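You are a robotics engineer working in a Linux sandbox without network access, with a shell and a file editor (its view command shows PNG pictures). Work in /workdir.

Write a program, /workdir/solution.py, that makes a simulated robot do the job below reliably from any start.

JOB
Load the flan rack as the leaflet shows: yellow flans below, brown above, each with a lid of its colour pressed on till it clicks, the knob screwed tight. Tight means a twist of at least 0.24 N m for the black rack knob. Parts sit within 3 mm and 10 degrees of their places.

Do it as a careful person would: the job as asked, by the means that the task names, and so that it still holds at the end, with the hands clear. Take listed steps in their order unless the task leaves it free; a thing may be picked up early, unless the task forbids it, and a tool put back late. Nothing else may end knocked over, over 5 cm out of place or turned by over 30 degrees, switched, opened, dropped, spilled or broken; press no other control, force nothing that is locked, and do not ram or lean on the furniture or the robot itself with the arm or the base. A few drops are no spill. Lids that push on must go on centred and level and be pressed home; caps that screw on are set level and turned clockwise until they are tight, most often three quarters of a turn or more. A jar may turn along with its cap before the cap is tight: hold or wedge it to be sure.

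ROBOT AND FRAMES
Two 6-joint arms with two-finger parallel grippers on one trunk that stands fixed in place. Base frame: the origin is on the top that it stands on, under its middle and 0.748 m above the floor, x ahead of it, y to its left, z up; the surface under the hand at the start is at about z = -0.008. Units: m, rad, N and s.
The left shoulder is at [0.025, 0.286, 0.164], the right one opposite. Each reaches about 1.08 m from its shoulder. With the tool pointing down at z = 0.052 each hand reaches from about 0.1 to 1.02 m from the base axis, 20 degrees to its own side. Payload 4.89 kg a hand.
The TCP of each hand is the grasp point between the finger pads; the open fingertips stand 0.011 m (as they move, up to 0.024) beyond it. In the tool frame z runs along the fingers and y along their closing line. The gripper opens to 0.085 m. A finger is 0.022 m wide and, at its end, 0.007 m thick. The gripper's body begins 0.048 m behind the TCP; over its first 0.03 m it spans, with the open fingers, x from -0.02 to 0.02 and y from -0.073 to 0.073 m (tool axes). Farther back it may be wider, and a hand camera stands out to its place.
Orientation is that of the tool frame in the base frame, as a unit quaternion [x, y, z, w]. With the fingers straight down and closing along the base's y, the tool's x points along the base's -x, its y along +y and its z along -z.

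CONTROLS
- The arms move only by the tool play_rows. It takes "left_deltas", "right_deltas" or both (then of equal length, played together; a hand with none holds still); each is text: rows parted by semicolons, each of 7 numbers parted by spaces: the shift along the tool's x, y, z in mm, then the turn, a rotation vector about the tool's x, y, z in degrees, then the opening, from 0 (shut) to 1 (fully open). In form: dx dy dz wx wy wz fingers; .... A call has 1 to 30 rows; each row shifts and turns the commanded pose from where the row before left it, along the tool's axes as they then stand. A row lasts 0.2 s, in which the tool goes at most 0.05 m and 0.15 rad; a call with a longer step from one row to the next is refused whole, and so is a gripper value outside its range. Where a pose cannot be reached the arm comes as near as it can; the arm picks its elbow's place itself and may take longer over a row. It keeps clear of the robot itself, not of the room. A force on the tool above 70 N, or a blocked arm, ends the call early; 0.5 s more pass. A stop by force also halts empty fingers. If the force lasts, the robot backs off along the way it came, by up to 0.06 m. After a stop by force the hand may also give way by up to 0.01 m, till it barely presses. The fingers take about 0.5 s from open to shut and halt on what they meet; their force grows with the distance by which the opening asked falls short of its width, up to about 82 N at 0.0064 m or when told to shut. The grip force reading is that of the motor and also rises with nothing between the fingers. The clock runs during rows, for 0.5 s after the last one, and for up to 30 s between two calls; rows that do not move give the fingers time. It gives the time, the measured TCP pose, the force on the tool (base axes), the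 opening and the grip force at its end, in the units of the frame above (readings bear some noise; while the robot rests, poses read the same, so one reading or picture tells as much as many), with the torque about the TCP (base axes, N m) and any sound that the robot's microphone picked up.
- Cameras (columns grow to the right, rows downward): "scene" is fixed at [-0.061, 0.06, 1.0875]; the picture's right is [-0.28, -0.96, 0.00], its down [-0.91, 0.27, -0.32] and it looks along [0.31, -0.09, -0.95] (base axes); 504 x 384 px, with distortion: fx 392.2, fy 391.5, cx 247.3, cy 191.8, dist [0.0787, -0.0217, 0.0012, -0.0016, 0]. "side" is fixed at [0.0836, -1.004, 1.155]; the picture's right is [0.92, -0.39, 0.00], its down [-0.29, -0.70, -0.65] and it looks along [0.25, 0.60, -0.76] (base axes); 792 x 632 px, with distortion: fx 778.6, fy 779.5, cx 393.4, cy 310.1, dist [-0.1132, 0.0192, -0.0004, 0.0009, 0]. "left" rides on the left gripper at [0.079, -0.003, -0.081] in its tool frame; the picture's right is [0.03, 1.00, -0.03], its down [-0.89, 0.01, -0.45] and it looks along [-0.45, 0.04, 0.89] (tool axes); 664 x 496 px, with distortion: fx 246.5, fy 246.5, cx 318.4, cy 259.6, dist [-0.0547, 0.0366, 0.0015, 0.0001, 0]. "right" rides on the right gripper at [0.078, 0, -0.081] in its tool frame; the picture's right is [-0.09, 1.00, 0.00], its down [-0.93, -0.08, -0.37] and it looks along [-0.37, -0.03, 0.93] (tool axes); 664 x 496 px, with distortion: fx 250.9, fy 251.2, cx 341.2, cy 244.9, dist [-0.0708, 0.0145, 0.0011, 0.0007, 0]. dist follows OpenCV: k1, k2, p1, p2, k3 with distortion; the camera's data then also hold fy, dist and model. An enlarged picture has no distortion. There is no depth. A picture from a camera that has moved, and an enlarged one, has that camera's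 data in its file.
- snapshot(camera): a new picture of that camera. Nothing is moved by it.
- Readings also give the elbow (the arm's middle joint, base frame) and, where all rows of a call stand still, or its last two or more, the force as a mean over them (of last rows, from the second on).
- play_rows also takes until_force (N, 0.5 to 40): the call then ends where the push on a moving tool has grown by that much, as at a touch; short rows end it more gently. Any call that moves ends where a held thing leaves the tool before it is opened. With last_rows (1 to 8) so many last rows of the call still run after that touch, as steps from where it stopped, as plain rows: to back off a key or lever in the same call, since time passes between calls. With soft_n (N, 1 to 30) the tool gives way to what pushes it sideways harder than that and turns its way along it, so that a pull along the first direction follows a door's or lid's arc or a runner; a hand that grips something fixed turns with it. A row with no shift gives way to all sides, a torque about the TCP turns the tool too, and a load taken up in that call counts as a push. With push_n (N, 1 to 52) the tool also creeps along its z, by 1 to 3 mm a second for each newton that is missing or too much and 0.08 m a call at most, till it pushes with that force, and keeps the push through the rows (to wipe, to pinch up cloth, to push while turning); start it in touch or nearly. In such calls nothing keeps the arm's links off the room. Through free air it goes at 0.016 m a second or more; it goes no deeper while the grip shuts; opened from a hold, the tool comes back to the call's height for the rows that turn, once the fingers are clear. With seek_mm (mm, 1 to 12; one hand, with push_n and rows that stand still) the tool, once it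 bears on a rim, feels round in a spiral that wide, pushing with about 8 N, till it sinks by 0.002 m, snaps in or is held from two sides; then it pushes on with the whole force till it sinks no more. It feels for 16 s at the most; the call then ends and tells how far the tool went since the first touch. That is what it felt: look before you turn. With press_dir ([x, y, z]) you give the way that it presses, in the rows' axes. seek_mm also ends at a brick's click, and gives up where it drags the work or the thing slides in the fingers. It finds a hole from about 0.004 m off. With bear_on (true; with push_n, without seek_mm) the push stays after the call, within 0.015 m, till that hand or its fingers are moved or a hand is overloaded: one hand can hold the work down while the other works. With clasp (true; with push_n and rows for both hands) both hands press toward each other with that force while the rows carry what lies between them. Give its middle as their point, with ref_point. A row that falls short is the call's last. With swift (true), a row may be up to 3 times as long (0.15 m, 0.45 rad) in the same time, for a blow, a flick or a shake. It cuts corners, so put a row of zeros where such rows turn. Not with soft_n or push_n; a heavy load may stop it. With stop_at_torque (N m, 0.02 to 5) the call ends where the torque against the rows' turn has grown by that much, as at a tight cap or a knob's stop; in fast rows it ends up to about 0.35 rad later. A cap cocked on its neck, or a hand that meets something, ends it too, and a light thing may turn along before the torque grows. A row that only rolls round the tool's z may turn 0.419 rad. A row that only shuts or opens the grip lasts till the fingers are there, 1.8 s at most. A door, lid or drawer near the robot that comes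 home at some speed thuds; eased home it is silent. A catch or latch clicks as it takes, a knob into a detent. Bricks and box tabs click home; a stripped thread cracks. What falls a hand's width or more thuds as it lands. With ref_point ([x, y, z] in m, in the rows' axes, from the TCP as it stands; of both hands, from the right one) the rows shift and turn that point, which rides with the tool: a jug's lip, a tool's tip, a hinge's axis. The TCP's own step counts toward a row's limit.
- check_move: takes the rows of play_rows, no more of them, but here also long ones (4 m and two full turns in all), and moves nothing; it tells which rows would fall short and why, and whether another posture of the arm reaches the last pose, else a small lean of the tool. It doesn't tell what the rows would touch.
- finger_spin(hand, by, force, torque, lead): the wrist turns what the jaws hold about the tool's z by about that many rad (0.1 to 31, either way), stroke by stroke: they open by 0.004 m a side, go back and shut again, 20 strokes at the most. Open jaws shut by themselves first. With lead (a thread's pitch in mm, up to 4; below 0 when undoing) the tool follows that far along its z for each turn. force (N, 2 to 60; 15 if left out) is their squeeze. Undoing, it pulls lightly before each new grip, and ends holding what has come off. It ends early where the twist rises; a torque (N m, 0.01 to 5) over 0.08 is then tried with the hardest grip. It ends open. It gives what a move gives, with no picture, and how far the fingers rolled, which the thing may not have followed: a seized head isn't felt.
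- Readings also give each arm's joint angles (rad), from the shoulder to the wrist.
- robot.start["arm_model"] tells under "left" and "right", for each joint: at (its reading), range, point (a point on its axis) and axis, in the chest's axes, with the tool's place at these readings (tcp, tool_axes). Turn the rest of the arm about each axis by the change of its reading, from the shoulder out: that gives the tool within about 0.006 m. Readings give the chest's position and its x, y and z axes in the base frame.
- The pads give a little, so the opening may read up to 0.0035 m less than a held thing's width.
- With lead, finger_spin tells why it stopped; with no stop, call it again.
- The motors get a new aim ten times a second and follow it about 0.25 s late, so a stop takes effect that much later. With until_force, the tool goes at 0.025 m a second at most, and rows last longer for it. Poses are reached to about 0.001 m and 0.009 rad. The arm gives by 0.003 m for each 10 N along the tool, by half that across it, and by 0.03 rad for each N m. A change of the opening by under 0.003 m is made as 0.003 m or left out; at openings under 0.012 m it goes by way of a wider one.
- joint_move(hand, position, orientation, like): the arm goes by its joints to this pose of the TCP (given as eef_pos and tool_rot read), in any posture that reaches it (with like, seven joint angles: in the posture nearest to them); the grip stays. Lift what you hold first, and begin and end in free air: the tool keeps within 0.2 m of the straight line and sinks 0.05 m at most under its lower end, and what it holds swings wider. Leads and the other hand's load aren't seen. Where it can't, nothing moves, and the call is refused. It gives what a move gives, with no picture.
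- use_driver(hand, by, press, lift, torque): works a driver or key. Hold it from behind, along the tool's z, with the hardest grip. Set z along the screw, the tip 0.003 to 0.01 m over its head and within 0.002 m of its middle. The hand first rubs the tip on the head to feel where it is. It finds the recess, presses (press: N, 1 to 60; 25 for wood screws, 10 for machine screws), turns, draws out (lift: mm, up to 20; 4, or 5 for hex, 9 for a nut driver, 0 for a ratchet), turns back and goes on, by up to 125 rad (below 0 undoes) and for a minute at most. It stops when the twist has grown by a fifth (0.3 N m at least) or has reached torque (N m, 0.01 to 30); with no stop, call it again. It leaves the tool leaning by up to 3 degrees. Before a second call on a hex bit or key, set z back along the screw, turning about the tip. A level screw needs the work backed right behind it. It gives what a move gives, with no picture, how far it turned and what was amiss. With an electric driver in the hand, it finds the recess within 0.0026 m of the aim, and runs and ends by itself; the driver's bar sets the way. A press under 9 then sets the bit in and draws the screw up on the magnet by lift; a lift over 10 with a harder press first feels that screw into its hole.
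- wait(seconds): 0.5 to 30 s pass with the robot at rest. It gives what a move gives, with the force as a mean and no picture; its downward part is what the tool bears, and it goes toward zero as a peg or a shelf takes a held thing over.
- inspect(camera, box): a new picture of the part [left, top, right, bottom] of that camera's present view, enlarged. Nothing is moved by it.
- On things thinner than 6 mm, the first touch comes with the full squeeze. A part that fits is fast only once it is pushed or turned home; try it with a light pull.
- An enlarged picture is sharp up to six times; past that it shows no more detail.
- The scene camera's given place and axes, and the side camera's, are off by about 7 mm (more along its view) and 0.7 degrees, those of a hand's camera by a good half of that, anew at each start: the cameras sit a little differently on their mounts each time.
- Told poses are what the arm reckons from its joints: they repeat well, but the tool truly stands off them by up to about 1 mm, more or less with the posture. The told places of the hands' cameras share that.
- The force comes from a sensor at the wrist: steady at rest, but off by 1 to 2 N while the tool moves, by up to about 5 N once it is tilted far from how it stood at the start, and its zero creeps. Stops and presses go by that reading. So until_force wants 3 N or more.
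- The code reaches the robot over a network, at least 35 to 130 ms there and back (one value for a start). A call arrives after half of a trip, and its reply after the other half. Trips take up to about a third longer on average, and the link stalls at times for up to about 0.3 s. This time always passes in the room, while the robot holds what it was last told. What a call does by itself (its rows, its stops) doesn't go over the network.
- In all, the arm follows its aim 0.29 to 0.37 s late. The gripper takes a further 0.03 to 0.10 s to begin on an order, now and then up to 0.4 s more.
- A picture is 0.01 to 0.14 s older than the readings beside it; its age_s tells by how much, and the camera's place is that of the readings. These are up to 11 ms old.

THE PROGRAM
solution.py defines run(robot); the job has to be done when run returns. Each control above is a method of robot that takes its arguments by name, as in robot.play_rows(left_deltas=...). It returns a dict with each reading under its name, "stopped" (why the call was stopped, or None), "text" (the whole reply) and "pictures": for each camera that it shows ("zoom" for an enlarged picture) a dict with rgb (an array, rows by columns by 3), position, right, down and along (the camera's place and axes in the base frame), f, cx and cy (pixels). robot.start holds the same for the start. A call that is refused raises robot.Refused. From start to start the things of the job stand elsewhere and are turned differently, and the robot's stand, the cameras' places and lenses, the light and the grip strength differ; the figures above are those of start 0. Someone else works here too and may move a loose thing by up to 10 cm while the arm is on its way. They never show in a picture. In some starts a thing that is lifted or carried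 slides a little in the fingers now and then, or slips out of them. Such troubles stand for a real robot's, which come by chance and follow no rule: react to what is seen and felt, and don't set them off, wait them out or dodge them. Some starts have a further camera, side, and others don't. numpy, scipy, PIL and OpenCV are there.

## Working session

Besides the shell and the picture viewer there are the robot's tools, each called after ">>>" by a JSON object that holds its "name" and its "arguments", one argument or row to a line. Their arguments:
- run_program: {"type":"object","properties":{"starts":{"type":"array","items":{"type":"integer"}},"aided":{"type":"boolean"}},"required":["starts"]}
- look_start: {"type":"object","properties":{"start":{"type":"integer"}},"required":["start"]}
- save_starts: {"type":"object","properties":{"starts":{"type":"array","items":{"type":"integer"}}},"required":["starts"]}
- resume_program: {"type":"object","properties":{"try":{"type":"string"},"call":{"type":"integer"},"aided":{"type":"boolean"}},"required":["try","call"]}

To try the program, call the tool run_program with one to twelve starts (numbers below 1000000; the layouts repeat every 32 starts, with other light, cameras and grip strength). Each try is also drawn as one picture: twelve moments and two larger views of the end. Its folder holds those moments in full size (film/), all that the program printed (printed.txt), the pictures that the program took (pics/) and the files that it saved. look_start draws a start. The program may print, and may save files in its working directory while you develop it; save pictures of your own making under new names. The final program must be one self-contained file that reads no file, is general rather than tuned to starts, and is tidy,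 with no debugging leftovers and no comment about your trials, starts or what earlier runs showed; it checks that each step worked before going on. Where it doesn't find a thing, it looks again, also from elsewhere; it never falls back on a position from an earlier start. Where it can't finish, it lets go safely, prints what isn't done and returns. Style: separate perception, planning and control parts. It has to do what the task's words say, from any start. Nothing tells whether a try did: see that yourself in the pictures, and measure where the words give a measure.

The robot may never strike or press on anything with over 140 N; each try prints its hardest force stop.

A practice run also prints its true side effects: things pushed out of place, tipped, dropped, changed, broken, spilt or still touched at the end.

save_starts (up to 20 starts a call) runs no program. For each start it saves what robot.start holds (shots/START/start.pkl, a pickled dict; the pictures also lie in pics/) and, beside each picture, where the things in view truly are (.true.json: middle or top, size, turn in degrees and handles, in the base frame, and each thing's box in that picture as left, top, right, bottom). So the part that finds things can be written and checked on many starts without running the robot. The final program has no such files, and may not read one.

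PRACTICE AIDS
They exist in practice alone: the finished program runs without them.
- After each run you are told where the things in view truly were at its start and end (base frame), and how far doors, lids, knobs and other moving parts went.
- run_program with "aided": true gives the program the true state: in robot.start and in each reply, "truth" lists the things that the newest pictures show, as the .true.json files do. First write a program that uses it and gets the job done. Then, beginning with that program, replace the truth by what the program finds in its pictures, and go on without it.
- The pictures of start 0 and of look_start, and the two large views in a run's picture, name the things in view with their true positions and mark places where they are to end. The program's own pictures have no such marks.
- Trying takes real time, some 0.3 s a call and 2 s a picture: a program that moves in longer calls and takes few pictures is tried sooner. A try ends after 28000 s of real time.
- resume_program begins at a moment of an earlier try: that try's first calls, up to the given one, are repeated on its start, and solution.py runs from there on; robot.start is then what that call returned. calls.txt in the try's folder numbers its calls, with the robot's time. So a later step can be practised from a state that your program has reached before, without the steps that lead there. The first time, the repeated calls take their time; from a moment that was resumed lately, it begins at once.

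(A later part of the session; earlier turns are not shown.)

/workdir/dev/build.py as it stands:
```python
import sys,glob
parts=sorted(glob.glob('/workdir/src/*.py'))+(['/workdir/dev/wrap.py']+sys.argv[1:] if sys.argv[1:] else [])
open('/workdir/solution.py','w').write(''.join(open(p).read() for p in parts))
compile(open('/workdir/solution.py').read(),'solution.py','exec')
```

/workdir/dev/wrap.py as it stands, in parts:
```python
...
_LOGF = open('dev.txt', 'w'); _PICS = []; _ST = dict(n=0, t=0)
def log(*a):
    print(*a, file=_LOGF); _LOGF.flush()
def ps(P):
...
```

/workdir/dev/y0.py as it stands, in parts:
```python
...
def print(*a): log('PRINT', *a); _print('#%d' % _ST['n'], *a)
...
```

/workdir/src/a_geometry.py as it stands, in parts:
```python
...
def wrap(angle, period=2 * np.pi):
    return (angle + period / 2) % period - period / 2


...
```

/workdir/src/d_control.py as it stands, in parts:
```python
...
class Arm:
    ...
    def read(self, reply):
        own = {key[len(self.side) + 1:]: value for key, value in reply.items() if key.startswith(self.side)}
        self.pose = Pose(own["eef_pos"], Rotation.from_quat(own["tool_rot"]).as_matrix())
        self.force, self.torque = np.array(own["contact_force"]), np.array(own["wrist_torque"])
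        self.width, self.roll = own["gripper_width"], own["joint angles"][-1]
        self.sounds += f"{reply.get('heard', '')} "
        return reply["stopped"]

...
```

```bash
cd /workdir; cat src/c_planning.py
```

```text
# ======================================================================================
# Planning: reach, clearance, grasps and routes
# ======================================================================================

SHOULDER = np.array([0.06, -0.42, 0.164])
UPPER_ARM, FOREARM, WRIST_OFFSET, WRIST_LINK, HAND_LENGTH = 0.425, 0.392, 0.1335, 0.1, 0.242
MIRROR = {"right": np.array([1, 1, 1]), "left": np.array([1, -1, 1])}


def posture(side, pose):
    """Joint angles and the places of shoulder, elbow and wrist joints for a pose; None out of reach."""
    mirror = MIRROR[side]
    x_axis, z_axis = pose.R[:, 0] * mirror, pose.R[:, 2] * mirror
    wrist = pose.p * mirror - HAND_LENGTH * z_axis - SHOULDER
    if np.hypot(*wrist[:2]) < WRIST_OFFSET + 0.02:
        return None
    swing = np.arctan2(wrist[1], wrist[0]) - np.arcsin(WRIST_OFFSET / np.hypot(*wrist[:2]))
    ahead, inward = heading(swing), heading(swing + np.pi / 2)
    pitch = np.arctan2(-z_axis @ ahead, -z_axis[2])
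    link = np.cos(pitch) * ahead - np.sin(pitch) * UP
    end = wrist - WRIST_LINK * link - WRIST_OFFSET * inward
    cosine = (end @ end - UPPER_ARM ** 2 - FOREARM ** 2) / (2 * UPPER_ARM * FOREARM)
    if abs(cosine) > 1:
        return None
    bend = np.arccos(cosine)
    lift = np.arctan2(end @ ahead, end[2]) - np.arctan2(FOREARM * np.sin(bend), UPPER_ARM + FOREARM * cosine)
    roll = np.arctan2(np.cross(x_axis, link) @ z_axis, -x_axis @ link)
    angles = np.array([swing, lift, bend, lift + bend - pitch, np.pi / 2 - np.arcsin(z_axis @ inward), roll])
    elbow = UPPER_ARM * (np.sin(lift) * ahead + np.cos(lift) * UP)
    return angles, (np.array([elbow, end, end + WRIST_OFFSET * inward, wrist]) + SHOULDER) * mirror


JOINT_LIMITS = np.array([[-2.0, -1.6, 0.35, -1.05, 0.5, -2.9], [2.0, 1.9, 2.73, 4.65, 2.64, 2.9]])
PARKING, TURNING_PLACE = np.array([0.38, -0.39, 0.30]), np.array([0.35, -0.13, 0.0])
OPEN_HAND = corners(hand_boxes(FULL_OPENING)).reshape(-1, 3)


def segment_distances(points, start, end):
    share = np.clip((points - start) @ (end - start) / np.sum((end - start) ** 2), 0, 1)
    return np.linalg.norm(points - start - share[:, None] * (end - start), axis=1)


def in_reach(side, pose):
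    """Whether the arm gets there with its hand clear of its own upper arm and base."""
    found = posture(side, pose)
    if found is None or np.any(found[0] < JOINT_LIMITS[0]) or np.any(found[0] > JOINT_LIMITS[1]):
        return False
    hand, elbow = pose.outward(OPEN_HAND) * MIRROR[side], found[1][0] * MIRROR[side]
    offset = 0.138 * heading(found[0][0] + np.pi / 2)
    return (segment_distances(hand, SHOULDER + offset, elbow + offset).min() > 0.097
            and segment_distances(hand, SHOULDER * [1, 1, 0], SHOULDER).min() > 0.105)


def robot_points(side):
    """Points on the camera stand, the plates under the arms and the other arm when it is parked."""
    rings = [circle(55 if z < 100 else 40, z, spacing=15) for z in range(0, 700, 25)]
    rings += [circle(70, z, at=(100, 290, 0), spacing=15) for z in range(90, 700, 25)]
    rings += [circle(75, z, at=PARKING * MIRROR["left"] / MM, spacing=15) for z in range(-20, 320, 25)]
    plates = [line(a * mirror, b * mirror, spacing=4) for mirror in MIRROR.values() for inset in (0, 5, 10, 20)
              for a, b in product([(160 - inset, -320 - inset, 3)], [(-40, -320 - inset, 3), (160 - inset, -520, 3)])]
    return np.vstack(rings + plates)[:, :3] * MM * MIRROR[side]


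class Room:
    """The space in which one arm moves."""

    MARGINS = np.array([1.5, 2.5, 4, 1.5, 2.5, 4, 6, 6, 6, 6, 6]) * MM
    JOINT_RADIUS = 0.07
    AMPLE = 0.02

    def __init__(self, scene, side, *ignored):
        self.side, self.table, self.wall = side, scene.table, scene.wall
        self.points = np.vstack([robot_points(side), scene.fixtures, *(t.surface() for t in scene.besides(*ignored))])
        self.tall = self.points[self.points[:, 2] > 0.07]

    def clearance(self, hand, boxes):
        """How much room the hand has beyond its margins; minus infinity where the arm cannot be."""
        if not in_reach(self.side, hand):
            return -np.inf
        joints, outline = posture(self.side, hand)[1][1:], hand.outward(corners(boxes))
        if (outline[..., 2].min() < self.table + 0.5 * MM
                or np.abs(joints[:, 1]).max() > max(abs(hand.p[1]) + 0.14, 0.45)
                or np.linalg.norm(self.tall - joints[:, None], axis=2).min() < self.JOINT_RADIUS
                or self.wall.inward(joints)[:, 0].max() > -self.JOINT_RADIUS
                or self.wall.inward(outline)[..., 0].max() > 0):
            return -np.inf
        local = hand.inward(self.points)
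        local = local[np.all((local > boxes[:, 0].min(0) - 0.03) & (local < boxes[:, 1].max(0) + 0.03), 1), None]
        outside = np.maximum(boxes[:, 0] - local, local - boxes[:, 1])
        distances = np.linalg.norm(np.maximum(outside, 0), axis=2) + np.minimum(outside.max(2), 0)
        return (distances - self.MARGINS).min(initial=self.AMPLE)

    def space_round(self, thing):
        near = np.linalg.norm(self.points - thing.pose.p, axis=1) < 0.15
        return thing.distances(self.points[near]).min(initial=0.05)

    def swing(self, start, goal, stride):
        """Poses on an arc round the arm's base, turning the way that keeps the wrist in its range."""
        base = SHOULDER * MIRROR[self.side]
        first, last = (np.array([bearing(p), np.hypot(*p[:2]), p[2]]) for p in (start.p - base, goal.p - base))
        change = posture(self.side, goal)[0] - posture(self.side, start)[0]
        twist = (change[0] - change[5]) * MIRROR[self.side][1]
        twist += wrap(Pose(R=goal.R @ start.R.T).yaw - twist)
        untwisted = Pose(R=turn(-UP * twist) @ goal.R)
        length = np.linalg.norm((last - first) * [max(first[1], last[1]), 1, 1])
        count = int(max(length / stride, (abs(twist) + start.gap(untwisted)[1]) / 0.14)) + 1
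        shares = np.arange(1, count + 1) / count
        return [Pose(base + heading(angle) * radius + UP * z, turn(UP * twist * share) @ start.toward(untwisted, share).R)
                for share, (angle, radius, z) in zip(shares, first + np.outer(shares, last - first))]

    def route(self, start, goal, opening, load=None):
        """The lowest clear way: out of the start, across, and in to the goal. The load's pose is that in the hand."""
        boxes, stride = hand_boxes(opening), (30 if load else 45) * MM

        def is_clear(hand, margin=12 * MM):
            return (self.clearance(hand, boxes) > margin
                    and (not load or self.space_round(load.at(hand @ load.pose)) > margin + 3 * MM))

        def way_out(pose, height):
            rise = max(height - pose.p[2], 0)
            above, behind = pose.raised(rise), pose.drawn_back(-rise / pose.R[2, 2])
            if all(in_reach(self.side, hand) for hand in between(pose, above)):
                return above
            return behind if all(is_clear(hand, 0) for hand in between(pose, behind, 15 * MM)) else None

        def at_turning_place(pose):
            base, place = SHOULDER * MIRROR[self.side], TURNING_PLACE * MIRROR[self.side] + UP * pose.p[2]
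            return Pose(place, turn(UP * (bearing(place - base) - bearing(pose.p - base))) @ pose.R)

        for direct, height in product((True, False), np.arange(min(start.p[2], goal.p[2], 0.3), 0.36, 0.02)):
            first, last = way_out(start, height), way_out(goal, height)
            if not (first and last):
                continue
            stops = [first, last] if direct else [first, at_turning_place(first), at_turning_place(last), last]
            legs = list(zip(stops, stops[1:]))
            if all(map(is_clear, stops)) and all(is_clear(hand) for leg in legs for hand in self.swing(*leg, 15 * MM)):
                across = [hand for a, b in legs for hand in (a, *self.swing(a, b, stride))]
                return [*between(start, first, stride), *across, last, *between(last, goal, stride), goal]
        raise Setback(f"the {self.side} arm finds no clear way")


@dataclass
class Handling:
    """How a kind of part is held and set in; lengths in mm, choices with the best first."""
    width: float        # between the jaws
    squeeze: float      # how far under that width they are told to shut
    heights: tuple      # of the pads' lowest point over the part's underside
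    gaps: tuple         # beside it while the jaws are open
    touch: float        # force in N that tells it has met something


HANDLING = {"tier": Handling(23.1, 5.5, (24,), (10,), 10),
            "flan": Handling(50.0, 3.0, (29, 34), (7, 3.5), 4),
            "lid": Handling(55.0, 4.0, (2.5, 5, 7), (6, 3), 4),
            "guard": Handling(24.9, 3.2, (5.5,), (9,), 6),
            "knob": Handling(33.5, 4.5, (13,), (8,), 4)}
TILTS = np.array([0, 15, 28, 40, 48]) * DEG
YAWS = np.arange(0, 360, 10) * DEG
LOOKING_DISTANCE = 65 * MM


def seats(scene, thing):
    """The poses in which the part may go onto the rack next."""
    foot, size = scene.foot, scene.scale * MM
    tiers, flans, lids = (scene.on_rack(kind) for kind in ("tier", "flan", "lid"))
    stack = foot.pose.p + UP * (TIER_SEAT + len(tiers) * TIER_HEIGHT) * size
    if thing.kind == "tier":
        places, yaws = [stack], foot.pose.yaw + THIRDS
    elif thing.kind == "guard":
        places, yaws = [stack], foot.pose.yaw + np.arange(30, 360, 60) * DEG
    elif thing.kind == "knob":
        places, yaws = [foot.pose.p + UP * THREAD_START * size], YAWS
    else:
        every = (tiers[-1].pose.outward((CUPS + UP * CUP_FLOOR) * size) if thing.kind == "flan"
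                 else [flan.top - UP * LID_OVERLAP * size for flan in flans])
        taken = [other.pose.p for other in (flans if thing.kind == "flan" else lids)]
        places, yaws = [p for p in every if all(np.linalg.norm(p - q) > 0.02 for q in taken)], YAWS
    return [Pose.upright(place, yaw) for place, yaw in product(places, yaws)]


@dataclass
class Approach:
    """Where the hand is to be, where it lines up for that, and where it looks from first."""
    hand: Pose
    entry: Pose
    lookout: Pose
    opening: float
    clearance: float
    cost: float


class Planner:
    """Chooses grasps and ways to set parts down; it shuns hand poses that have failed."""

    def __init__(self, scene):
        self.scene, self.failed = scene, []

    def effort(self, side, hand, now):
        found = posture(side, hand)
        if found is None:
            return np.inf
        return (2 * max(abs(found[0][5]) - 2, 0) + 0.6 * np.sqrt(now.gap(hand)[1])
                + 8 * sum(hand.near(pose, 20 * MM, 25 * DEG) for pose in self.failed))

    def placing(self, room, load, poses, now):
        """The best approach to set the load down in one of the poses, or None."""
        handling, best = HANDLING[load.kind], None
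        for gap in handling.gaps:
            opening = (handling.width * load.scale + 2 * gap) * MM
            boxes = hand_boxes(opening)
            for seat in poses:
                hand = seat @ load.pose.inverse()
                on_post = np.linalg.norm((seat.p - self.scene.foot.pose.p)[:2]) < 0.02
                entry = hand.raised(self.scene.rack[1].top[2] + 7 * MM - seat.p[2] if on_post else 13 * MM)
                lookout = entry.drawn_back(LOOKING_DISTANCE)
                effort = self.effort(room.side, hand, now) + min(20 * now.gap(lookout)[0], 1)
                clearance = np.inf
                for pose in [hand, *between(hand, entry, 20 * MM), *between(entry, lookout, 25 * MM)]:
                    clearance = min(clearance, room.clearance(pose, boxes))
                    cost = effort + 0.6 * max(8 - clearance / MM, 0)
                    if clearance < 0 or best and cost >= best.cost:
                        break
                else:
                    best = Approach(hand, entry, lookout, opening, clearance, cost)
            if best:
                break
        return best

    def grasping(self, side, thing, now):
        """The best approach to take the thing, preferably so that it can go straight onto the rack, or None."""
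        handling, room = HANDLING[thing.kind], Room(self.scene, side, thing)
        width = handling.width * thing.scale * MM
        choices = []
        for yaw, tilt, (rank, height) in product(YAWS, TILTS, enumerate(handling.heights)):
            rotation = hand_rotation(yaw, tilt)
            pad = UP * height * MM + heading(yaw) * PAD_HALF_WIDTH * (1 - tilt / (45 * DEG))
            hand = thing.pose @ Pose(pad - rotation @ [-PAD_HALF_WIDTH, 0, tip_reach(width)], rotation)
            cost = self.effort(side, hand, now) + 6 * tilt + 2 * rank ** 2
            hold = (tilt, height, round(wrap(yaw + DEG, thing.shape.period) / DEG) if thing.shape.period else 0)
            choices += [(cost + 1.5 * k, hand, width + 2 * gap * MM, hold) for k, gap in enumerate(handling.gaps)]
        best, onward = None, {}
        for cost, hand, opening, hold in sorted(choices, key=lambda choice: choice[0]):
            if best and cost >= best.cost:
                break
            swept, lookout = hand_boxes(opening, width), hand.drawn_back(LOOKING_DISTANCE)
            swept[:, 0, 2] -= LOOKING_DISTANCE
            clearance = room.clearance(hand, swept)
            cost += max(4 - clearance / MM, 0) + 20 * (clearance < 0)
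            if cost < (best.cost if best else np.inf) and room.clearance(lookout, hand_boxes(opening)) > 0:
                if hold not in onward:
                    load = thing.at(hand.inverse() @ thing.pose)
                    place = self.placing(room, load, seats(self.scene, thing), hand)
                    onward[hold] = place.cost if place else 15
                if best is None or cost + onward[hold] < best.cost:
                    best = Approach(hand, lookout, lookout, opening, clearance, cost + onward[hold])
        return best

    def free_spots(self, room, thing):
        """Poses on the bare table or a tray's floor, in easy reach and with the most room round them."""
        grid = ground_grid(np.array([0.36, -0.2, 0]) * MIRROR[room.side], (0.2, 0.26), 0.02).reshape(-1, 3)
        spots = [thing.at(Pose(self.scene.ground(point))) for point in grid
                 if np.linalg.norm((point * MIRROR[room.side] - SHOULDER)[:2]) > 0.29]
        spots = sorted(spots, key=room.space_round)[-4:]
        poses = [Pose.upright(spot.pose.p, yaw) for spot, yaw in product(spots, YAWS[::3])]
        return [pose for pose in poses if room.space_round(thing.at(pose)) > 5 * MM]

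    def seated(self, thing):
        return any(seat.near(thing.pose, 3 * MM, 9 * DEG) for seat in seats(self.scene, thing))

    def pressing(self, side, lid, now):
        """The pose in which the shut fingertips touch the middle of the lid."""
        room, boxes = Room(self.scene, side, lid), hand_boxes(0)
        hands = [Pose(lid.top + UP * (tip_reach(0) - 1.5 * MM), hand_rotation(yaw)) for yaw in YAWS]
        return min(hands, key=lambda hand: self.effort(side, hand, now) - room.clearance(hand.raised(8 * MM), boxes) / MM)

    def viewpoints(self, side, mount):
        """Hand poses from which its camera looks at the rack from all round."""
        room, boxes, poses = Room(self.scene, side), hand_boxes(FULL_OPENING), []
        for yaw in np.arange(-60, 211, 54) * DEG * MIRROR[side][1]:
            rotation = hand_rotation(yaw, -20 * DEG)
            eye = self.scene.foot.pose.p + UP * 0.085 - 0.26 * unit(rotation @ mount.R @ [0, -0.25, 1])
            poses.append(Pose(eye - rotation @ mount.p, rotation))
        return [pose for pose in poses if room.clearance(pose, boxes) > 15 * MM]
```

```bash
cd /workdir; cat src/d_control.py src/e_job.py
```

```text
# ======================================================================================
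# Control: one arm with its gripper and camera
# ======================================================================================

class Arm:
    """The load is the thing in the hand, with its pose in the tool frame."""

    def __init__(self, robot, side):
        self.robot, self.side, self.load, self.sounds = robot, side, None, ""
        self.read(robot.start)
        self.aim, self.opening = self.pose, FULL_OPENING
        self.viewfinder = View(robot.start["pictures"][side])
        self.mount, self.mount_error = self.pose.inverse() @ self.viewfinder.told, Pose()

    def read(self, reply):
        own = {key[len(self.side) + 1:]: value for key, value in reply.items() if key.startswith(self.side)}
        self.pose = Pose(own["eef_pos"], Rotation.from_quat(own["tool_rot"]).as_matrix())
        self.force, self.torque = np.array(own["contact_force"]), np.array(own["wrist_torque"])
        self.width, self.roll = own["gripper_width"], own["joint angles"][-1]
        self.sounds += f"{reply.get('heard', '')} "
        return reply["stopped"]

    def rows(self, path):
        steps = [a.inverse() @ b for a, b in zip([self.aim, *path], path)]
        rows = [[*step.p / MM, *turn_vector(step.R) / DEG, self.opening / FULL_OPENING] for step in steps]
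        return {f"{self.side}_deltas": "; ".join(" ".join(f"{value:.4f}" for value in row) for row in rows)}

    def can_follow(self, path):
        every = len(path) // 30 + 1
        return "fall short" not in self.robot.check_move(**self.rows(path[::-every][::-1]))["text"]

    def follow(self, path, **options):
        """Plays the poses, one a row, as far as the first stop; returns why it stopped, if it did."""
        for first in range(0, len(path), 30):
            part = path[first:first + 30]
            stopped = self.read(self.robot.play_rows(**self.rows(part), **options))
            self.track(part[-1], stopped)
            if self.load and self.width < self.opening + 1 * MM:
                lost, self.load = self.load, None
                raise Setback(f"the {lost} slipped out of the fingers")
            if stopped:
                return stopped
        return None

    def track(self, aim, stopped):
        """Keeps the reckoning of the commanded pose in step with the readings."""
        if not stopped and np.linalg.norm(self.force) > 6:
            self.aim = aim
        else:
            self.aim = aim.toward(self.pose, 0.3 if aim.near(self.pose, 1.5 * MM, 0.8 * DEG) and not stopped else 1.0)

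    def go(self, goal, stride=25 * MM, **options):
        return self.follow([*between(self.aim, goal, stride), goal], **options)

    def set_opening(self, opening):
        self.opening = np.clip(opening, 0, FULL_OPENING)
        self.follow([self.aim])

    def release(self, opening):
        """Lets go; returns the load as it then stands in the room."""
        thing, self.load = self.load.at(self.pose @ self.load.pose), None
        self.set_opening(opening)
        return thing

    def spin(self, **options):
        stopped = self.read(self.robot.finger_spin(hand=self.side, **options))
        self.aim, self.opening = self.pose, min(self.width, FULL_OPENING)
        return stopped

    def look(self, *things):
        """A view from the hand's camera: all that it sees, or enlarged on some things."""
        if things:
            finder = self.viewfinder
            finder.camera = self.pose @ self.mount @ self.mount_error
            pixels = finder.project(np.vstack([thing.surface() for thing in things])).clip(0, finder.size)
            low, high = pixels.min(0), pixels.max(0)
            half = min(((high - low + 40) / finder.size).max(), 1) * finder.size / 2
            middle = np.clip((low + high) / 2, half, finder.size - half)
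            box = np.rint([*middle - half, *middle + half]).astype(int).tolist()
            picture = self.robot.inspect(camera=self.side, box=box)["pictures"]["zoom"]
        else:
            picture = self.robot.snapshot(camera=self.side)["pictures"][self.side]
        return View(picture, self.mount_error, self.pose, self.width)


# ======================================================================================
# The job: the leaflet's steps, each checked before the next
# ======================================================================================

LEAFLET = [("tier", "", 1), ("flan", "yellow", 3), ("lid", "yellow", 3),
           ("tier", "", 2), ("flan", "brown", 3), ("lid", "brown", 3), ("guard", "", 1), ("knob", "", 1)]

# The right camera's place and the hand's yaw and tilt for looking round; the left arm mirrors them.
SURVEY = [(0.36, -0.30, 0.42, 0, 15), (0.40, -0.32, 0.38, 90, 20), (0.42, -0.20, 0.36, 165, 10),
          (0.22, -0.13, 0.31, 20, -10), (0.34, -0.04, 0.36, -80, 20)]

SEAT_TOLERANCE = 3 * MM
LID_PRESSES = (20, 32, 42, 52)
TIGHT = 0.5
MOST_SETBACKS = 14


class Job:
    def __init__(self, robot):
        self.robot, self.scene = robot, Scene()
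        self.arms = {side: Arm(robot, side) for side in MIRROR}
        self.planner = Planner(self.scene)
        self.calibrated, self.fastened = False, []

    def run(self):
        for _ in range(MOST_SETBACKS):
            try:
                self.empty_hands()
                self.survey()
                self.assemble()
                break
            except (Setback, self.robot.Refused) as trouble:
                print(f"Setback: {trouble}")
        self.withdraw()
        undone = [f"{colour} {kind} not on the rack".strip() for kind, colour, count in LEAFLET
                  if len(self.scene.on_rack(kind, colour)) < count]
        undone += [f"{thing} not fastened" for thing in self.unfastened()]
        print("Not done: " + "; ".join(undone) if undone else "The rack is loaded and the knob is tight.")

    def unfastened(self):
        return [thing for thing in self.scene.rack if thing.kind in ("lid", "knob") and thing not in self.fastened]

    def assemble(self):
        self.fasten()
        for kind, colour, count in LEAFLET:
            while len(self.scene.on_rack(kind, colour)) < count:
                arm, thing = self.choose(kind, colour)
                self.pick(arm, thing)
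                self.put_on_rack(arm)
                self.fasten(arm)

    def fasten(self, arm=None):
        for thing in self.unfastened():
            (self.press_lid if thing.kind == "lid" else self.screw_knob)(arm or self.arms["right"], thing)
            self.fastened.append(thing)

    # ---- moving about

    def travel(self, arm, goal, opening=None, then=()):
        """Takes a hand to a pose in free air, from which the further poses must be in reach too."""
        opening = arm.opening if opening is None else opening
        path = Room(self.scene, arm.side).route(arm.aim, goal, max(opening, arm.width), arm.load)
        if not arm.can_follow([*path, *then]):
            self.planner.failed += then
            raise Setback(f"the {arm.side} arm cannot reach that way")
        arm.opening = opening
        if arm.follow(path) or not arm.pose.near(goal, 5 * MM, 3 * DEG):
            raise Setback(f"the {arm.side} arm was held up on its way")

    def park(self, arm):
        goal = Pose(PARKING * MIRROR[arm.side], hand_rotation(0))
        if not arm.pose.near(goal, 10 * MM, 5 * DEG):
            self.travel(arm, goal)

    def make_way(self, arm):
        for other in self.arms.values():
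            if other is not arm:
                self.park(other)

    def empty_hands(self):
        for arm in self.arms.values():
            if arm.load:
                self.put_aside(arm)

    def withdraw(self):
        for arm in self.arms.values():
            try:
                if arm.load:
                    self.put_aside(arm)
                self.park(arm)
            except (Setback, self.robot.Refused) as trouble:
                print(f"While withdrawing: {trouble}")

    # ---- looking round

    def survey(self):
        views = {side: self.look_round(arm) for side, arm in self.arms.items()}
        if not self.calibrated:
            found = {side: calibrate(views[side], np.array([0.33, -0.14, 0]) * MIRROR[side]) for side in views}
            self.scene.table, self.calibrated = np.mean([table for _, table in found.values()]), True
            for side, (error, table) in found.items():
                arm = self.arms[side]
                arm.mount_error = error.shifted(arm.mount.R[2] * (table - self.scene.table))
        self.scene.take_stock([view.remounted(self.arms[side].mount_error) for side in views for view in views[side]])
        if len(self.scene.rack) == 2:
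            self.scene.measure_post(self.look_at_rack(self.arms["left"]))

    def look_round(self, arm):
        self.make_way(arm)
        views = []
        for *place, yaw, tilt in SURVEY:
            rotation = hand_rotation(yaw * DEG * MIRROR[arm.side][1], tilt * DEG)
            self.travel(arm, Pose(place * MIRROR[arm.side] - rotation @ arm.mount.p, rotation), FULL_OPENING)
            views.append(arm.look())
        return views

    def look_at_rack(self, arm):
        self.make_way(arm)
        views = []
        for pose in self.planner.viewpoints(arm.side, arm.mount):
            self.travel(arm, pose, FULL_OPENING)
            views.append(arm.look(*self.scene.rack))
        return views

    # ---- taking and placing parts

    def choose(self, kind, colour):
        """The arm and the part to take next; awkward parts go first, while the choice of seats is widest."""
        options = []
        for thing in self.scene.loose:
            arms = [arm for arm in self.arms.values()
                    if (thing.kind, thing.colour) == (kind, colour) and (thing.pose.p * MIRROR[arm.side])[1] < 0.12]
            grasps = [(grasp, arm) for arm in arms if (grasp := self.planner.grasping(arm.side, thing, arm.aim))]
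            if grasps:
                grasp, arm = min(grasps, key=lambda option: option[0].cost)
                options.append((grasp.cost + 12 * grasp.hand.lean, arm, thing))
        if not options:
            raise Setback(f"no {colour} {kind} is in sight and in reach".replace("  ", " "))
        return min(options, key=lambda option: option[0])[1:]

    def pick(self, arm, thing):
        self.make_way(arm)
        views = []
        for _ in range(4):
            grasp = self.planner.grasping(arm.side, thing, arm.aim)
            if not grasp or views and grasp.lookout.near(arm.aim, 8 * MM, 12 * DEG):
                break
            self.travel(arm, grasp.lookout, grasp.opening, [grasp.hand])
            self.scene.check_around(thing.pose.p, arm.look())
            views.append(arm.look(thing))
            self.scene.follow(thing, views)
        else:
            grasp = None
        if not grasp or grasp.clearance < -1.5 * MM:
            raise Setback(f"the fingers have no room round the {thing}")
        arm.opening = grasp.opening
        arm.go(grasp.entry)
        if arm.go(grasp.hand, 5 * MM, until_force=5):
            self.give_up(arm, grasp, f"the fingers met something on the way to the {thing}")
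        hold = thing.pose.inverse() @ grasp.hand
        self.scene.follow(thing, [*views, arm.look(thing)])
        if not arm.pose.near(thing.pose @ hold, 1.5 * MM, 3 * DEG):
            arm.go(thing.pose @ hold, 2 * MM, until_force=5)
        handling = HANDLING[thing.kind]
        width = handling.width * thing.scale * MM
        arm.set_opening(width - handling.squeeze * MM)
        if abs(arm.width - width) > 2 * MM:
            arm.set_opening(grasp.opening)
            self.give_up(arm, grasp, f"the jaws did not close on the {thing} alone")
        self.scene.loose.remove(thing)
        arm.load = thing.at(arm.pose.inverse() @ thing.pose)
        arm.go(arm.aim.raised(15 * MM), 8 * MM)

    def give_up(self, arm, approach, reason):
        self.planner.failed.append(approach.hand)
        arm.go(approach.entry)
        raise Setback(reason)

    def line_up(self, arm):
        """Brings the load over its seat and sees how it lies in the hand and where the seat is."""
        scene, seen = self.scene, False
        for _ in range(4):
            place = self.planner.placing(Room(scene, arm.side), arm.load, seats(scene, arm.load), arm.aim)
            if not place:
                break
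            if seen and place.lookout.near(arm.aim, 10 * MM, 12 * DEG):
                return place
            self.travel(arm, place.lookout, then=[place.hand])
            thing = arm.load.at(arm.pose @ arm.load.pose)
            seat = (place.hand @ arm.load.pose).p
            support = min(scene.rack, key=lambda other: other.distances([seat - UP * 3 * MM])[0])
            view, seen = arm.look(thing, support, scene.rack[-1]), True
            scene.follow(thing, [view])
            arm.load.pose = arm.pose.inverse() @ thing.pose
            scene.follow_rack([view], [thing])
            if thing.kind == "lid":
                scene.follow(support, [view], [thing])
        raise Setback(f"the {arm.load} cannot go onto the rack as it is held")

    def lower(self, arm, place):
        """Lowers the load till it bears; returns how far it stands over its seat."""
        touch = HANDLING[arm.load.kind].touch
        arm.go(arm.aim.raised(place.hand.p[2] - 5 * MM - arm.aim.p[2]), touch * MM / 2, until_force=touch, soft_n=max(touch / 5, 1))
        return arm.pose.p[2] - place.hand.p[2]

    def put_on_rack(self, arm):
        for _ in range(3):
            place = self.line_up(arm)
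            arm.go(place.entry)
            arm.sounds = ""
            height = self.lower(arm, place)
            if height > SEAT_TOLERANCE:
                arm.follow([arm.aim] * 5, push_n=8, seek_mm=4)
                height = self.lower(arm, place)
            if height < SEAT_TOLERANCE:
                break
            arm.go(arm.aim.raised(place.entry.p[2] - arm.aim.p[2]), 5 * MM, soft_n=2)
        else:
            self.give_up(arm, place, f"the {arm.load} does not go into its seat")
        if arm.load.kind == "knob":
            self.start_thread(arm)
        thing = arm.release(place.opening)
        self.scene.loose.append(thing)
        arm.go(arm.aim.raised(50 * MM))
        self.scene.follow(thing, [arm.look(thing)])
        if not self.planner.seated(thing):
            raise Setback(f"the {thing} does not sit in its seat")
        self.scene.loose.remove(thing)
        self.scene.rack.append(thing)

    def put_aside(self, arm):
        room = Room(self.scene, arm.side)
        place = self.planner.placing(room, arm.load, self.planner.free_spots(room, arm.load), arm.aim)
        if not place:
            raise Setback(f"there is no room to put the {arm.load} down")
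        self.travel(arm, place.entry.raised(15 * MM), then=[place.hand])
        self.lower(arm, place)
        self.scene.loose.append(arm.release(place.opening))

    # ---- fastening

    def press_lid(self, arm, lid):
        """Presses the lid's middle with the shut fingers, harder each time, till it has clicked."""
        if "snap" in arm.sounds:
            return
        self.make_way(arm)
        hand = self.planner.pressing(arm.side, lid, arm.aim)
        self.travel(arm, hand.raised(20 * MM), 0, [hand])
        arm.go(hand.raised(-5 * MM), 3 * MM, until_force=4)
        for force in LID_PRESSES:
            if "snap" not in arm.sounds:
                arm.follow([arm.aim] * 12, push_n=force)
        arm.go(arm.aim.raised(40 * MM))
        if "snap" not in arm.sounds:
            self.scene.rack.remove(lid)
            self.scene.loose.append(lid)
            raise Setback(f"the {lid} did not click")

    def turn_knob(self, arm, angle, step, **options):
        return arm.follow([arm.aim @ Pose.upright((0, 0, 0), a) for a in np.arange(step, angle + step / 2, step)], **options)

    def start_thread(self, arm):
        """Gives the held knob a first turn, and tries with a light pull that the thread has taken it."""
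        self.turn_knob(arm, 2.8 - arm.roll, 8 * DEG, push_n=4, soft_n=2)
        arm.aim = arm.pose
        arm.go(arm.aim.raised(4 * MM), 1 * MM, until_force=3)

    def screw_knob(self, arm, knob):
        self.make_way(arm)
        guard, = self.scene.on_rack("guard")
        for _ in range(5):
            self.reach_knob(arm, knob)
            stopped = arm.spin(by=31, force=15, torque=0.05, lead=1.25)
            arm.go(arm.aim.raised(40 * MM))
            view = arm.look(knob, guard)
            self.scene.follow_rack([view])
            self.scene.follow(knob, [view])
            if stopped and knob.pose.p[2] < guard.top[2] + 1.5 * MM and self.tighten(arm, knob):
                return
        raise Setback("the knob does not get tight")

    def reach_knob(self, arm, knob):
        hand = Pose(knob.pose.p + UP * 35 * MM, hand_rotation(bearing(knob.pose.p - SHOULDER * MIRROR[arm.side])))
        self.travel(arm, hand.raised(40 * MM), 50 * MM, [hand])
        if arm.go(hand, 5 * MM, until_force=5):
            raise Setback("the fingers met something on the way to the knob")

    def tighten(self, arm, knob):
        """Turns the seated knob in short steps while pressing down, so that the rack does not turn along."""
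        self.reach_knob(arm, knob)
        arm.set_opening(28 * MM * knob.scale)
        arm.follow([arm.aim] * 5, push_n=25)
        twists = []
        while len(twists) < 10 and (len(twists) < 4 or min(twists[-2:]) < TIGHT):
            self.turn_knob(arm, 6 * DEG, 2 * DEG, push_n=25)
            twists.append(arm.torque[2])
        arm.set_opening(50 * MM)
        arm.go(arm.aim.raised(50 * MM))
        return min(twists[-2:]) >= TIGHT


def run(robot):
    Job(robot).run()
```

```bash
cd /workdir; python - <<'E'
import re
s=open('dev/wrap.py').read()
s=s.replace("    print(*a, file=_LOGF); _LOGF.flush()","    _LOGF.write(' '.join(map(str, a)) + '\\n'); _LOGF.flush()")
open('dev/wrap.py','w').write(s)
E
python dev/build.py dev/y0.py; cat dev/lib.py; cat dev/sp.py; cat dev/t11.py
```

```text
import glob,pickle,json,sys,time,re
for _f in sorted(glob.glob('/workdir/src/*.py')): exec(compile(open(_f).read(),_f,'exec'))
np.set_printoptions(precision=2,suppress=True,linewidth=200)
def truth(s):
    T={}
    for f in glob.glob(f'/workdir/shots/{s%32}/pics/*.true.json'):
        for t in json.load(open(f))['things']: T[(t['name'],tuple(t['centre']))]=t
    out=[]
    sc=np.mean([t['size'][0]/.1349*.5+t['size'][2]/.1482*.5 for t in T.values() if t['name']=='rack foot'])
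    for t in T.values():
        k=t['name'].split()[-1]; c='' if k not in('flan','lid') else 'yellow' if t['name'].split()[0] in('egg','yellow') else 'brown'
        out.append(Thing(k,Pose.upright([*t['centre'][:2],t['foot_top_z'][0]],t['yaw']*DEG),sc,c,t['tilt']))
    return out
def mont(ims,cols,w,out='/workdir/dev/m.png'):
    h=int(w*ims[0].shape[0]/ims[0].shape[1]); ims=[cv2.resize(i,(w,h),interpolation=cv2.INTER_AREA) for i in ims]
    while len(ims)%cols: ims.append(np.zeros_like(ims[0]))
    cv2.imwrite(out,np.vstack([np.hstack(ims[i:i+cols]) for i in range(0,len(ims),cols)])[:,:,::-1])
def logview(e,m=Pose()): return View(e['pic'],m,Pose(e['p'],Rotation.from_quat(e['q']).as_matrix()),e['w'])
def draw(v,things,k=2,col=(255,0,0),others=None):
    im=cv2.resize(v.rgb,None,fx=k,fy=k,interpolation=cv2.INTER_CUBIC)
    for t in things:
        P=t.pose.outward(t.shape.points*t.scale); F=t.shape.facing@t.pose.R.T
        ok=((v.camera.p-P)*F).sum(1)>=0
        ok&=v.sees(P,t,[o for o in (others or []) if o is not t])
        for u in (v.project(P)[ok]+.5)*k-.5:
            cv2.circle(im,(int(round(u[0])),int(round(u[1]))),0 if k<2 else 1,col,-1)
    return im
def survey(s,zoom=False):
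    L=pickle.load(open(f'/workdir/runs/006_start{s}/log.pkl','rb')); C=pickle.load(open('/workdir/dev/cal6.pkl','rb'))
    return {side:[logview(e,Pose(*C[s,side][:2])) for e in L if e['side']==side and e['tag'].endswith('_z')==zoom] for side in('right','left')},(C[s,'right'][2]+C[s,'left'][2])/2
def unpack(t): return Thing(t[0], Pose(t[1], t[2]), *t[3:])
def ps(P): return '(%.1f %.1f %.1f y%.1f l%.1f)' % (*P.p / MM, P.yaw / DEG, P.lean / DEG)
class Pics:
    def __init__(s,run): s.L=pickle.load(open(glob.glob(f'/workdir/runs/{run}*/pics.pkl')[0] if '_' not in run else f'/workdir/runs/{run}/pics.pkl','rb'))
    def __len__(s): return len(s.L)
    def __getitem__(s,i):
        e=s.L[i]; p,R=e['told']
        err=[x['err'] for x in s.L if x['side']==e['side']][-1]
        pic=dict(rgb=cv2.imdecode(np.frombuffer(e['png'],np.uint8),1),position=p,right=R[:,0],down=R[:,1],along=R[:,2],f=e['focal'][0],fy=e['focal'][1],cx=e['middle'][0]+.5,cy=e['middle'][1]+.5,dist=e['dist'])
        v=View(pic,Pose(*err),Pose(*e['hand']),e['w']); v.things=[unpack(t) for t in e['things']]; v.index=i; v.side=e['side']; return v
def label(im,t): cv2.putText(im,str(t),(8,im.shape[0]//14),0,im.shape[0]/450,(0,255,255),2); return im
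def crop(v,ts,c,r,k=4):
    im=draw(v,ts,k,(0,255,0)); u=(v.project(c)+.5)*k; h=int(r*v.focal[0]/v.camera.inward(c)[2]*k)
    return cv2.getRectSubPix(im,(2*h,2*h),tuple(map(float,u)))
from lib import *
P=Pics(sys.argv[1]); idx=eval(sys.argv[2]) if sys.argv[2]!='all' else range(len(P)); cols=int(sys.argv[3]); w=int(sys.argv[4])
mont([label(draw(P[i],P[i].things if len(sys.argv)<6 else [],2,(0,255,0),P[i].things),i) for i in idx],cols,w)
# offline: perception on the survey logs, then the planner through the whole job
from lib import *
exec(open('x0.py').read().split('LENS')[0])
for s in eval(sys.argv[1]):
    V,z=survey(s); A=V['right']+V['left']; T=truth(s); t0=time.time()
    try: sc=pickle.load(open(f'/tmp/sc{s}.pkl','rb')); assert len(sys.argv)<3
    except Exception:
        sc=Scene(); sc.table=z; sc.take_stock(A); pickle.dump(sc,open(f'/tmp/sc{s}.pkl','wb'))
    f=[t for t in T if t.kind=='foot'][0]
    for t in sc.rack: t.pose=Pose.upright(t.pose.p,f.pose.yaw-30*DEG)
    print('start',s,len(sc.loose),len(sc.trays),round(time.time()-t0))
    job=Job.__new__(Job); job.scene=sc; job.planner=pl=Planner(sc)
    class FA: pass
    job.arms={}
    for side in MIRROR:
        a=FA(); a.side=side; a.aim=a.park=Pose(PARKING*MIRROR[side],hand_rotation(0)); a.mount=Pose(*MOUNTS[side]); job.arms[side]=a
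    def mv(a,g,op,load=None):
        try: p=Room(sc,a.side).route(a.aim,g,op,load); r='%d/%.0f'%(len(p),max(q.p[2] for q in p)/MM)
        except Setback as e: r='NOWAY'
        a.aim=g; return r
    for a in job.arms.values():
        o=[]
        for *place,yaw,tilt in SURVEY:
            R=hand_rotation(yaw*DEG*MIRROR[a.side][1],tilt*DEG); o.append(mv(a,Pose(place*MIRROR[a.side]-R@a.mount.p,R),.085))
        if a.side=='left': o+=['|']+[mv(a,p,.085) for p in pl.viewpoints(a.side,a.mount)]
        print('  ',*o,end='')
    print()
    for kind,colour,count in LEAFLET:
        while len(sc.on_rack(kind,colour))<count:
            t0=time.time(); a,th=job.choose(kind,colour); o=[]
            for b in job.arms.values():
                if b is not a and b.aim is not b.park: o.append(mv(b,b.park,.07))
            g=pl.grasping(a.side,th,a.aim); o.append(mv(a,g.lookout,g.opening)); a.aim=g.hand.raised(.015)
            sc.loose.remove(th); load=th.at(g.hand.inverse()@th.pose)
            p=pl.placing(Room(sc,a.side),load,seats(sc,load),a.aim)
            if p: o.append(mv(a,p.lookout,.06,load)); a.aim=p.hand.raised(.05); new=th.at(p.hand@load.pose)
            else: new=th.at(seats(sc,load)[0])
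            sc.rack.append(new)
            if not p or 'NOWAY' in o or g.cost>10 or g.clearance<.001 or p.clearance<.002 or not in_reach(a.side,a.aim) or time.time()-t0>8:
                print('   %-12s %s %s tilt %.0f low %.1f op %.0f cl %.1f cost %.1f'%(th,a.side[0],ps(th.pose),180-g.hand.lean/DEG,th.pose.inward(g.hand.outward([-.011,0,tip_reach(HANDLING[kind].width*MM)]))[2]/MM,g.opening/MM,g.clearance/MM,g.cost),'place cl %.1f'%(p.clearance/MM) if p else 'NOPLACE',*o,in_reach(a.side,a.aim),'%.1fs'%(time.time()-t0))
```

>>> {"name": "run_program", "arguments": {
  "starts": [0,6]
}}

```text
start 0: the program ran to its end; ended at 1493 s after 827 calls; force stops 0; side effects: none; picture: runs/020_start0/film.png
truly, at the start (base frame, m): rack foot middle [0.203, -0.091, 0.068], turned 105.0 degrees; three-cup tier middle [0.462, 0.255, 0.02], turned -86.0 degrees; three-cup tier middle [0.574, -0.408, 0.02], turned -52.0 degrees; egg flan middle [0.205, 0.262, 0.019], turned 29.0 degrees; egg flan middle [0.281, 0.122, 0.019], turned -82.0 degrees; egg flan middle [0.28, 0.024, 0.019], turned 142.0 degrees; coffee flan middle [0.295, 0.266, 0.019], turned 0.0 degrees; coffee flan middle [0.186, 0.176, 0.019], turned -45.0 degrees; coffee flan middle [0.186, 0.075, 0.019], turned 97.0 degrees; spoked lid guard middle [0.412, -0.04, 0.001], turned -81.0 degrees; yellow flan lid middle [0.289, -0.437, 0.004], turned -125.0 degrees; yellow flan lid middle [0.372, -0.404, 0.004], turned 75.0 degrees; yellow flan lid middle [0.244, -0.24, 0.004], turned -85.0 degrees; brown flan lid middle [0.33, -0.338, 0.004], turned -141.0 degrees; brown flan lid middle [0.163, -0.299, -0.002], turned -7.0 degrees; brown flan lid middle [0.319, -0.259, 0.004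], turned 110.0 degrees
truly, at the end (base frame, m): rack foot middle [0.203, -0.091, 0.068], turned 104.0 degrees; three-cup tier middle [0.192, -0.094, 0.031], turned 105.0 degrees; three-cup tier middle [0.206, -0.08, 0.087], turned -15.0 degrees; egg flan middle [0.235, -0.123, 0.029], turned 8.0 degrees; egg flan middle [0.16, -0.103, 0.029], turned 138.0 degrees; egg flan middle [0.214, -0.047, 0.029], turned -168.0 degrees; coffee flan middle [0.215, -0.047, 0.084], turned 60.0 degrees; coffee flan middle [0.234, -0.123, 0.084], turned -56.0 degrees; coffee flan middle [0.159, -0.102, 0.084], turned 96.0 degrees; spoked lid guard middle [0.203, -0.091, 0.123], turned -75.0 degrees; yellow flan lid middle [0.214, -0.047, 0.048], turned -106.0 degrees; yellow flan lid middle [0.235, -0.123, 0.048], turned 65.0 degrees; yellow flan lid middle [0.16, -0.103, 0.048], turned -25.0 degrees; brown flan lid middle [0.159, -0.102, 0.103], turned -141.0 degrees; brown flan lid middle [0.215, -0.047, 0.103], turned -4.0 degrees; brown flan lid middle [0.234, -0.123, 0.103], turned 40.0 degrees
#77 Setback: the yellow flan slipped out of the fingers
#412 Setback: the knob does not sit in its seat
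#444 Setback: no knob is in sight and in reach
#478 Setback: no knob is in sight and in reach
#512 Setback: no knob is in sight and in reach
#546 Setback: no knob is in sight and in reach
#580 Setback: no knob is in sight and in reach
#620 Setback: the knob is not where it was
#657 Setback: the knob is not where it was
#689 Setback: no knob is in sight and in reach
#723 Setback: no knob is in sight and in reach
#757 Setback: no knob is in sight and in reach
#791 Setback: no knob is in sight and in reach
#825 Setback: no knob is in sight and in reach
#827 Not done: knob not on the rack

start 6: the program ran to its end; ended at 751 s after 416 calls; force stops 0; side effects: fr knob is still touched; picture: runs/020_start6/film.png
truly, at the start (base frame, m): rack foot middle [0.26, 0.011, 0.071], turned -104.0 degrees; three-cup tier middle [0.565, 0.237, 0.023], turned 121.0 degrees; three-cup tier middle [0.383, -0.336, 0.023], turned 23.0 degrees; egg flan middle [0.297, 0.345, 0.023], turned -81.0 degrees; egg flan middle [0.305, 0.266, 0.023], turned -24.0 degrees; egg flan middle [0.356, 0.165, 0.023], turned 28.0 degrees; coffee flan middle [0.396, 0.226, 0.023], turned 18.0 degrees; coffee flan middle [0.411, 0.298, 0.023], turned -134.0 degrees; coffee flan middle [0.231, 0.157, 0.026], turned -165.0 degrees; spoked lid guard middle [0.43, 0.067, 0.005], turned -113.0 degrees; yellow flan lid middle [0.131, -0.295, 0.008], turned 171.0 degrees; yellow flan lid middle [0.238, -0.23, 0.008], turned 157.0 degrees; yellow flan lid middle [0.157, -0.226, 0.008], turned 35.0 degrees; brown flan lid middle [0.211, -0.313, 0.008], turned -169.0 degrees; brown flan lid middle [0.267, -0.145, 0.008], turned 36.0 degrees; brown flan lid middle [0.179, -0.099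, 0.008], turned 165.0 degrees
truly, at the end (base frame, m): rack foot middle [0.26, 0.011, 0.071], turned -104.0 degrees; three-cup tier middle [0.252, 0.002, 0.089], turned 135.0 degrees; three-cup tier middle [0.258, 0.021, 0.035], turned 16.0 degrees; egg flan middle [0.249, 0.053, 0.033], turned 100.0 degrees; egg flan middle [0.305, 0.0, 0.033], turned -14.0 degrees; egg flan middle [0.231, -0.022, 0.032], turned -93.0 degrees; coffee flan middle [0.304, -0.001, 0.087], turned -31.0 degrees; coffee flan middle [0.229, -0.022, 0.087], turned -144.0 degrees; coffee flan middle [0.249, 0.053, 0.087], turned -165.0 degrees; spoked lid guard middle [0.26, 0.01, 0.126], turned -104.0 degrees; yellow flan lid middle [0.23, -0.022, 0.051], turned 40.0 degrees; yellow flan lid middle [0.305, 0.0, 0.052], turned 157.0 degrees; yellow flan lid middle [0.249, 0.053, 0.052], turned 105.0 degrees; brown flan lid middle [0.304, -0.001, 0.106], turned -170.0 degrees; brown flan lid middle [0.229, -0.022, 0.106], turned 45.0 degrees; brown flan lid middle [0.249, 0.053, 0.106], turned 165.0 degrees
#4 Setback: the right arm was held up on its way
#205 Setback: the jaws did not close on the tier alone
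#416 Setback: row 1 steps farther than a row can; nothing moved
#416 Setback: the left arm finds no clear way
#416 Setback: the left arm finds no clear way
#416 Setback: the left arm finds no clear way
#416 Setback: the left arm finds no clear way
#416 Setback: the left arm finds no clear way
#416 Setback: the left arm finds no clear way
#416 Setback: the left arm finds no clear way
#416 Setback: the left arm finds no clear way
#416 Setback: the left arm finds no clear way
#416 Setback: the left arm finds no clear way
#416 Setback: the left arm finds no clear way
#416 While withdrawing: the left arm finds no clear way
#416 Not done: knob not on the rack
```

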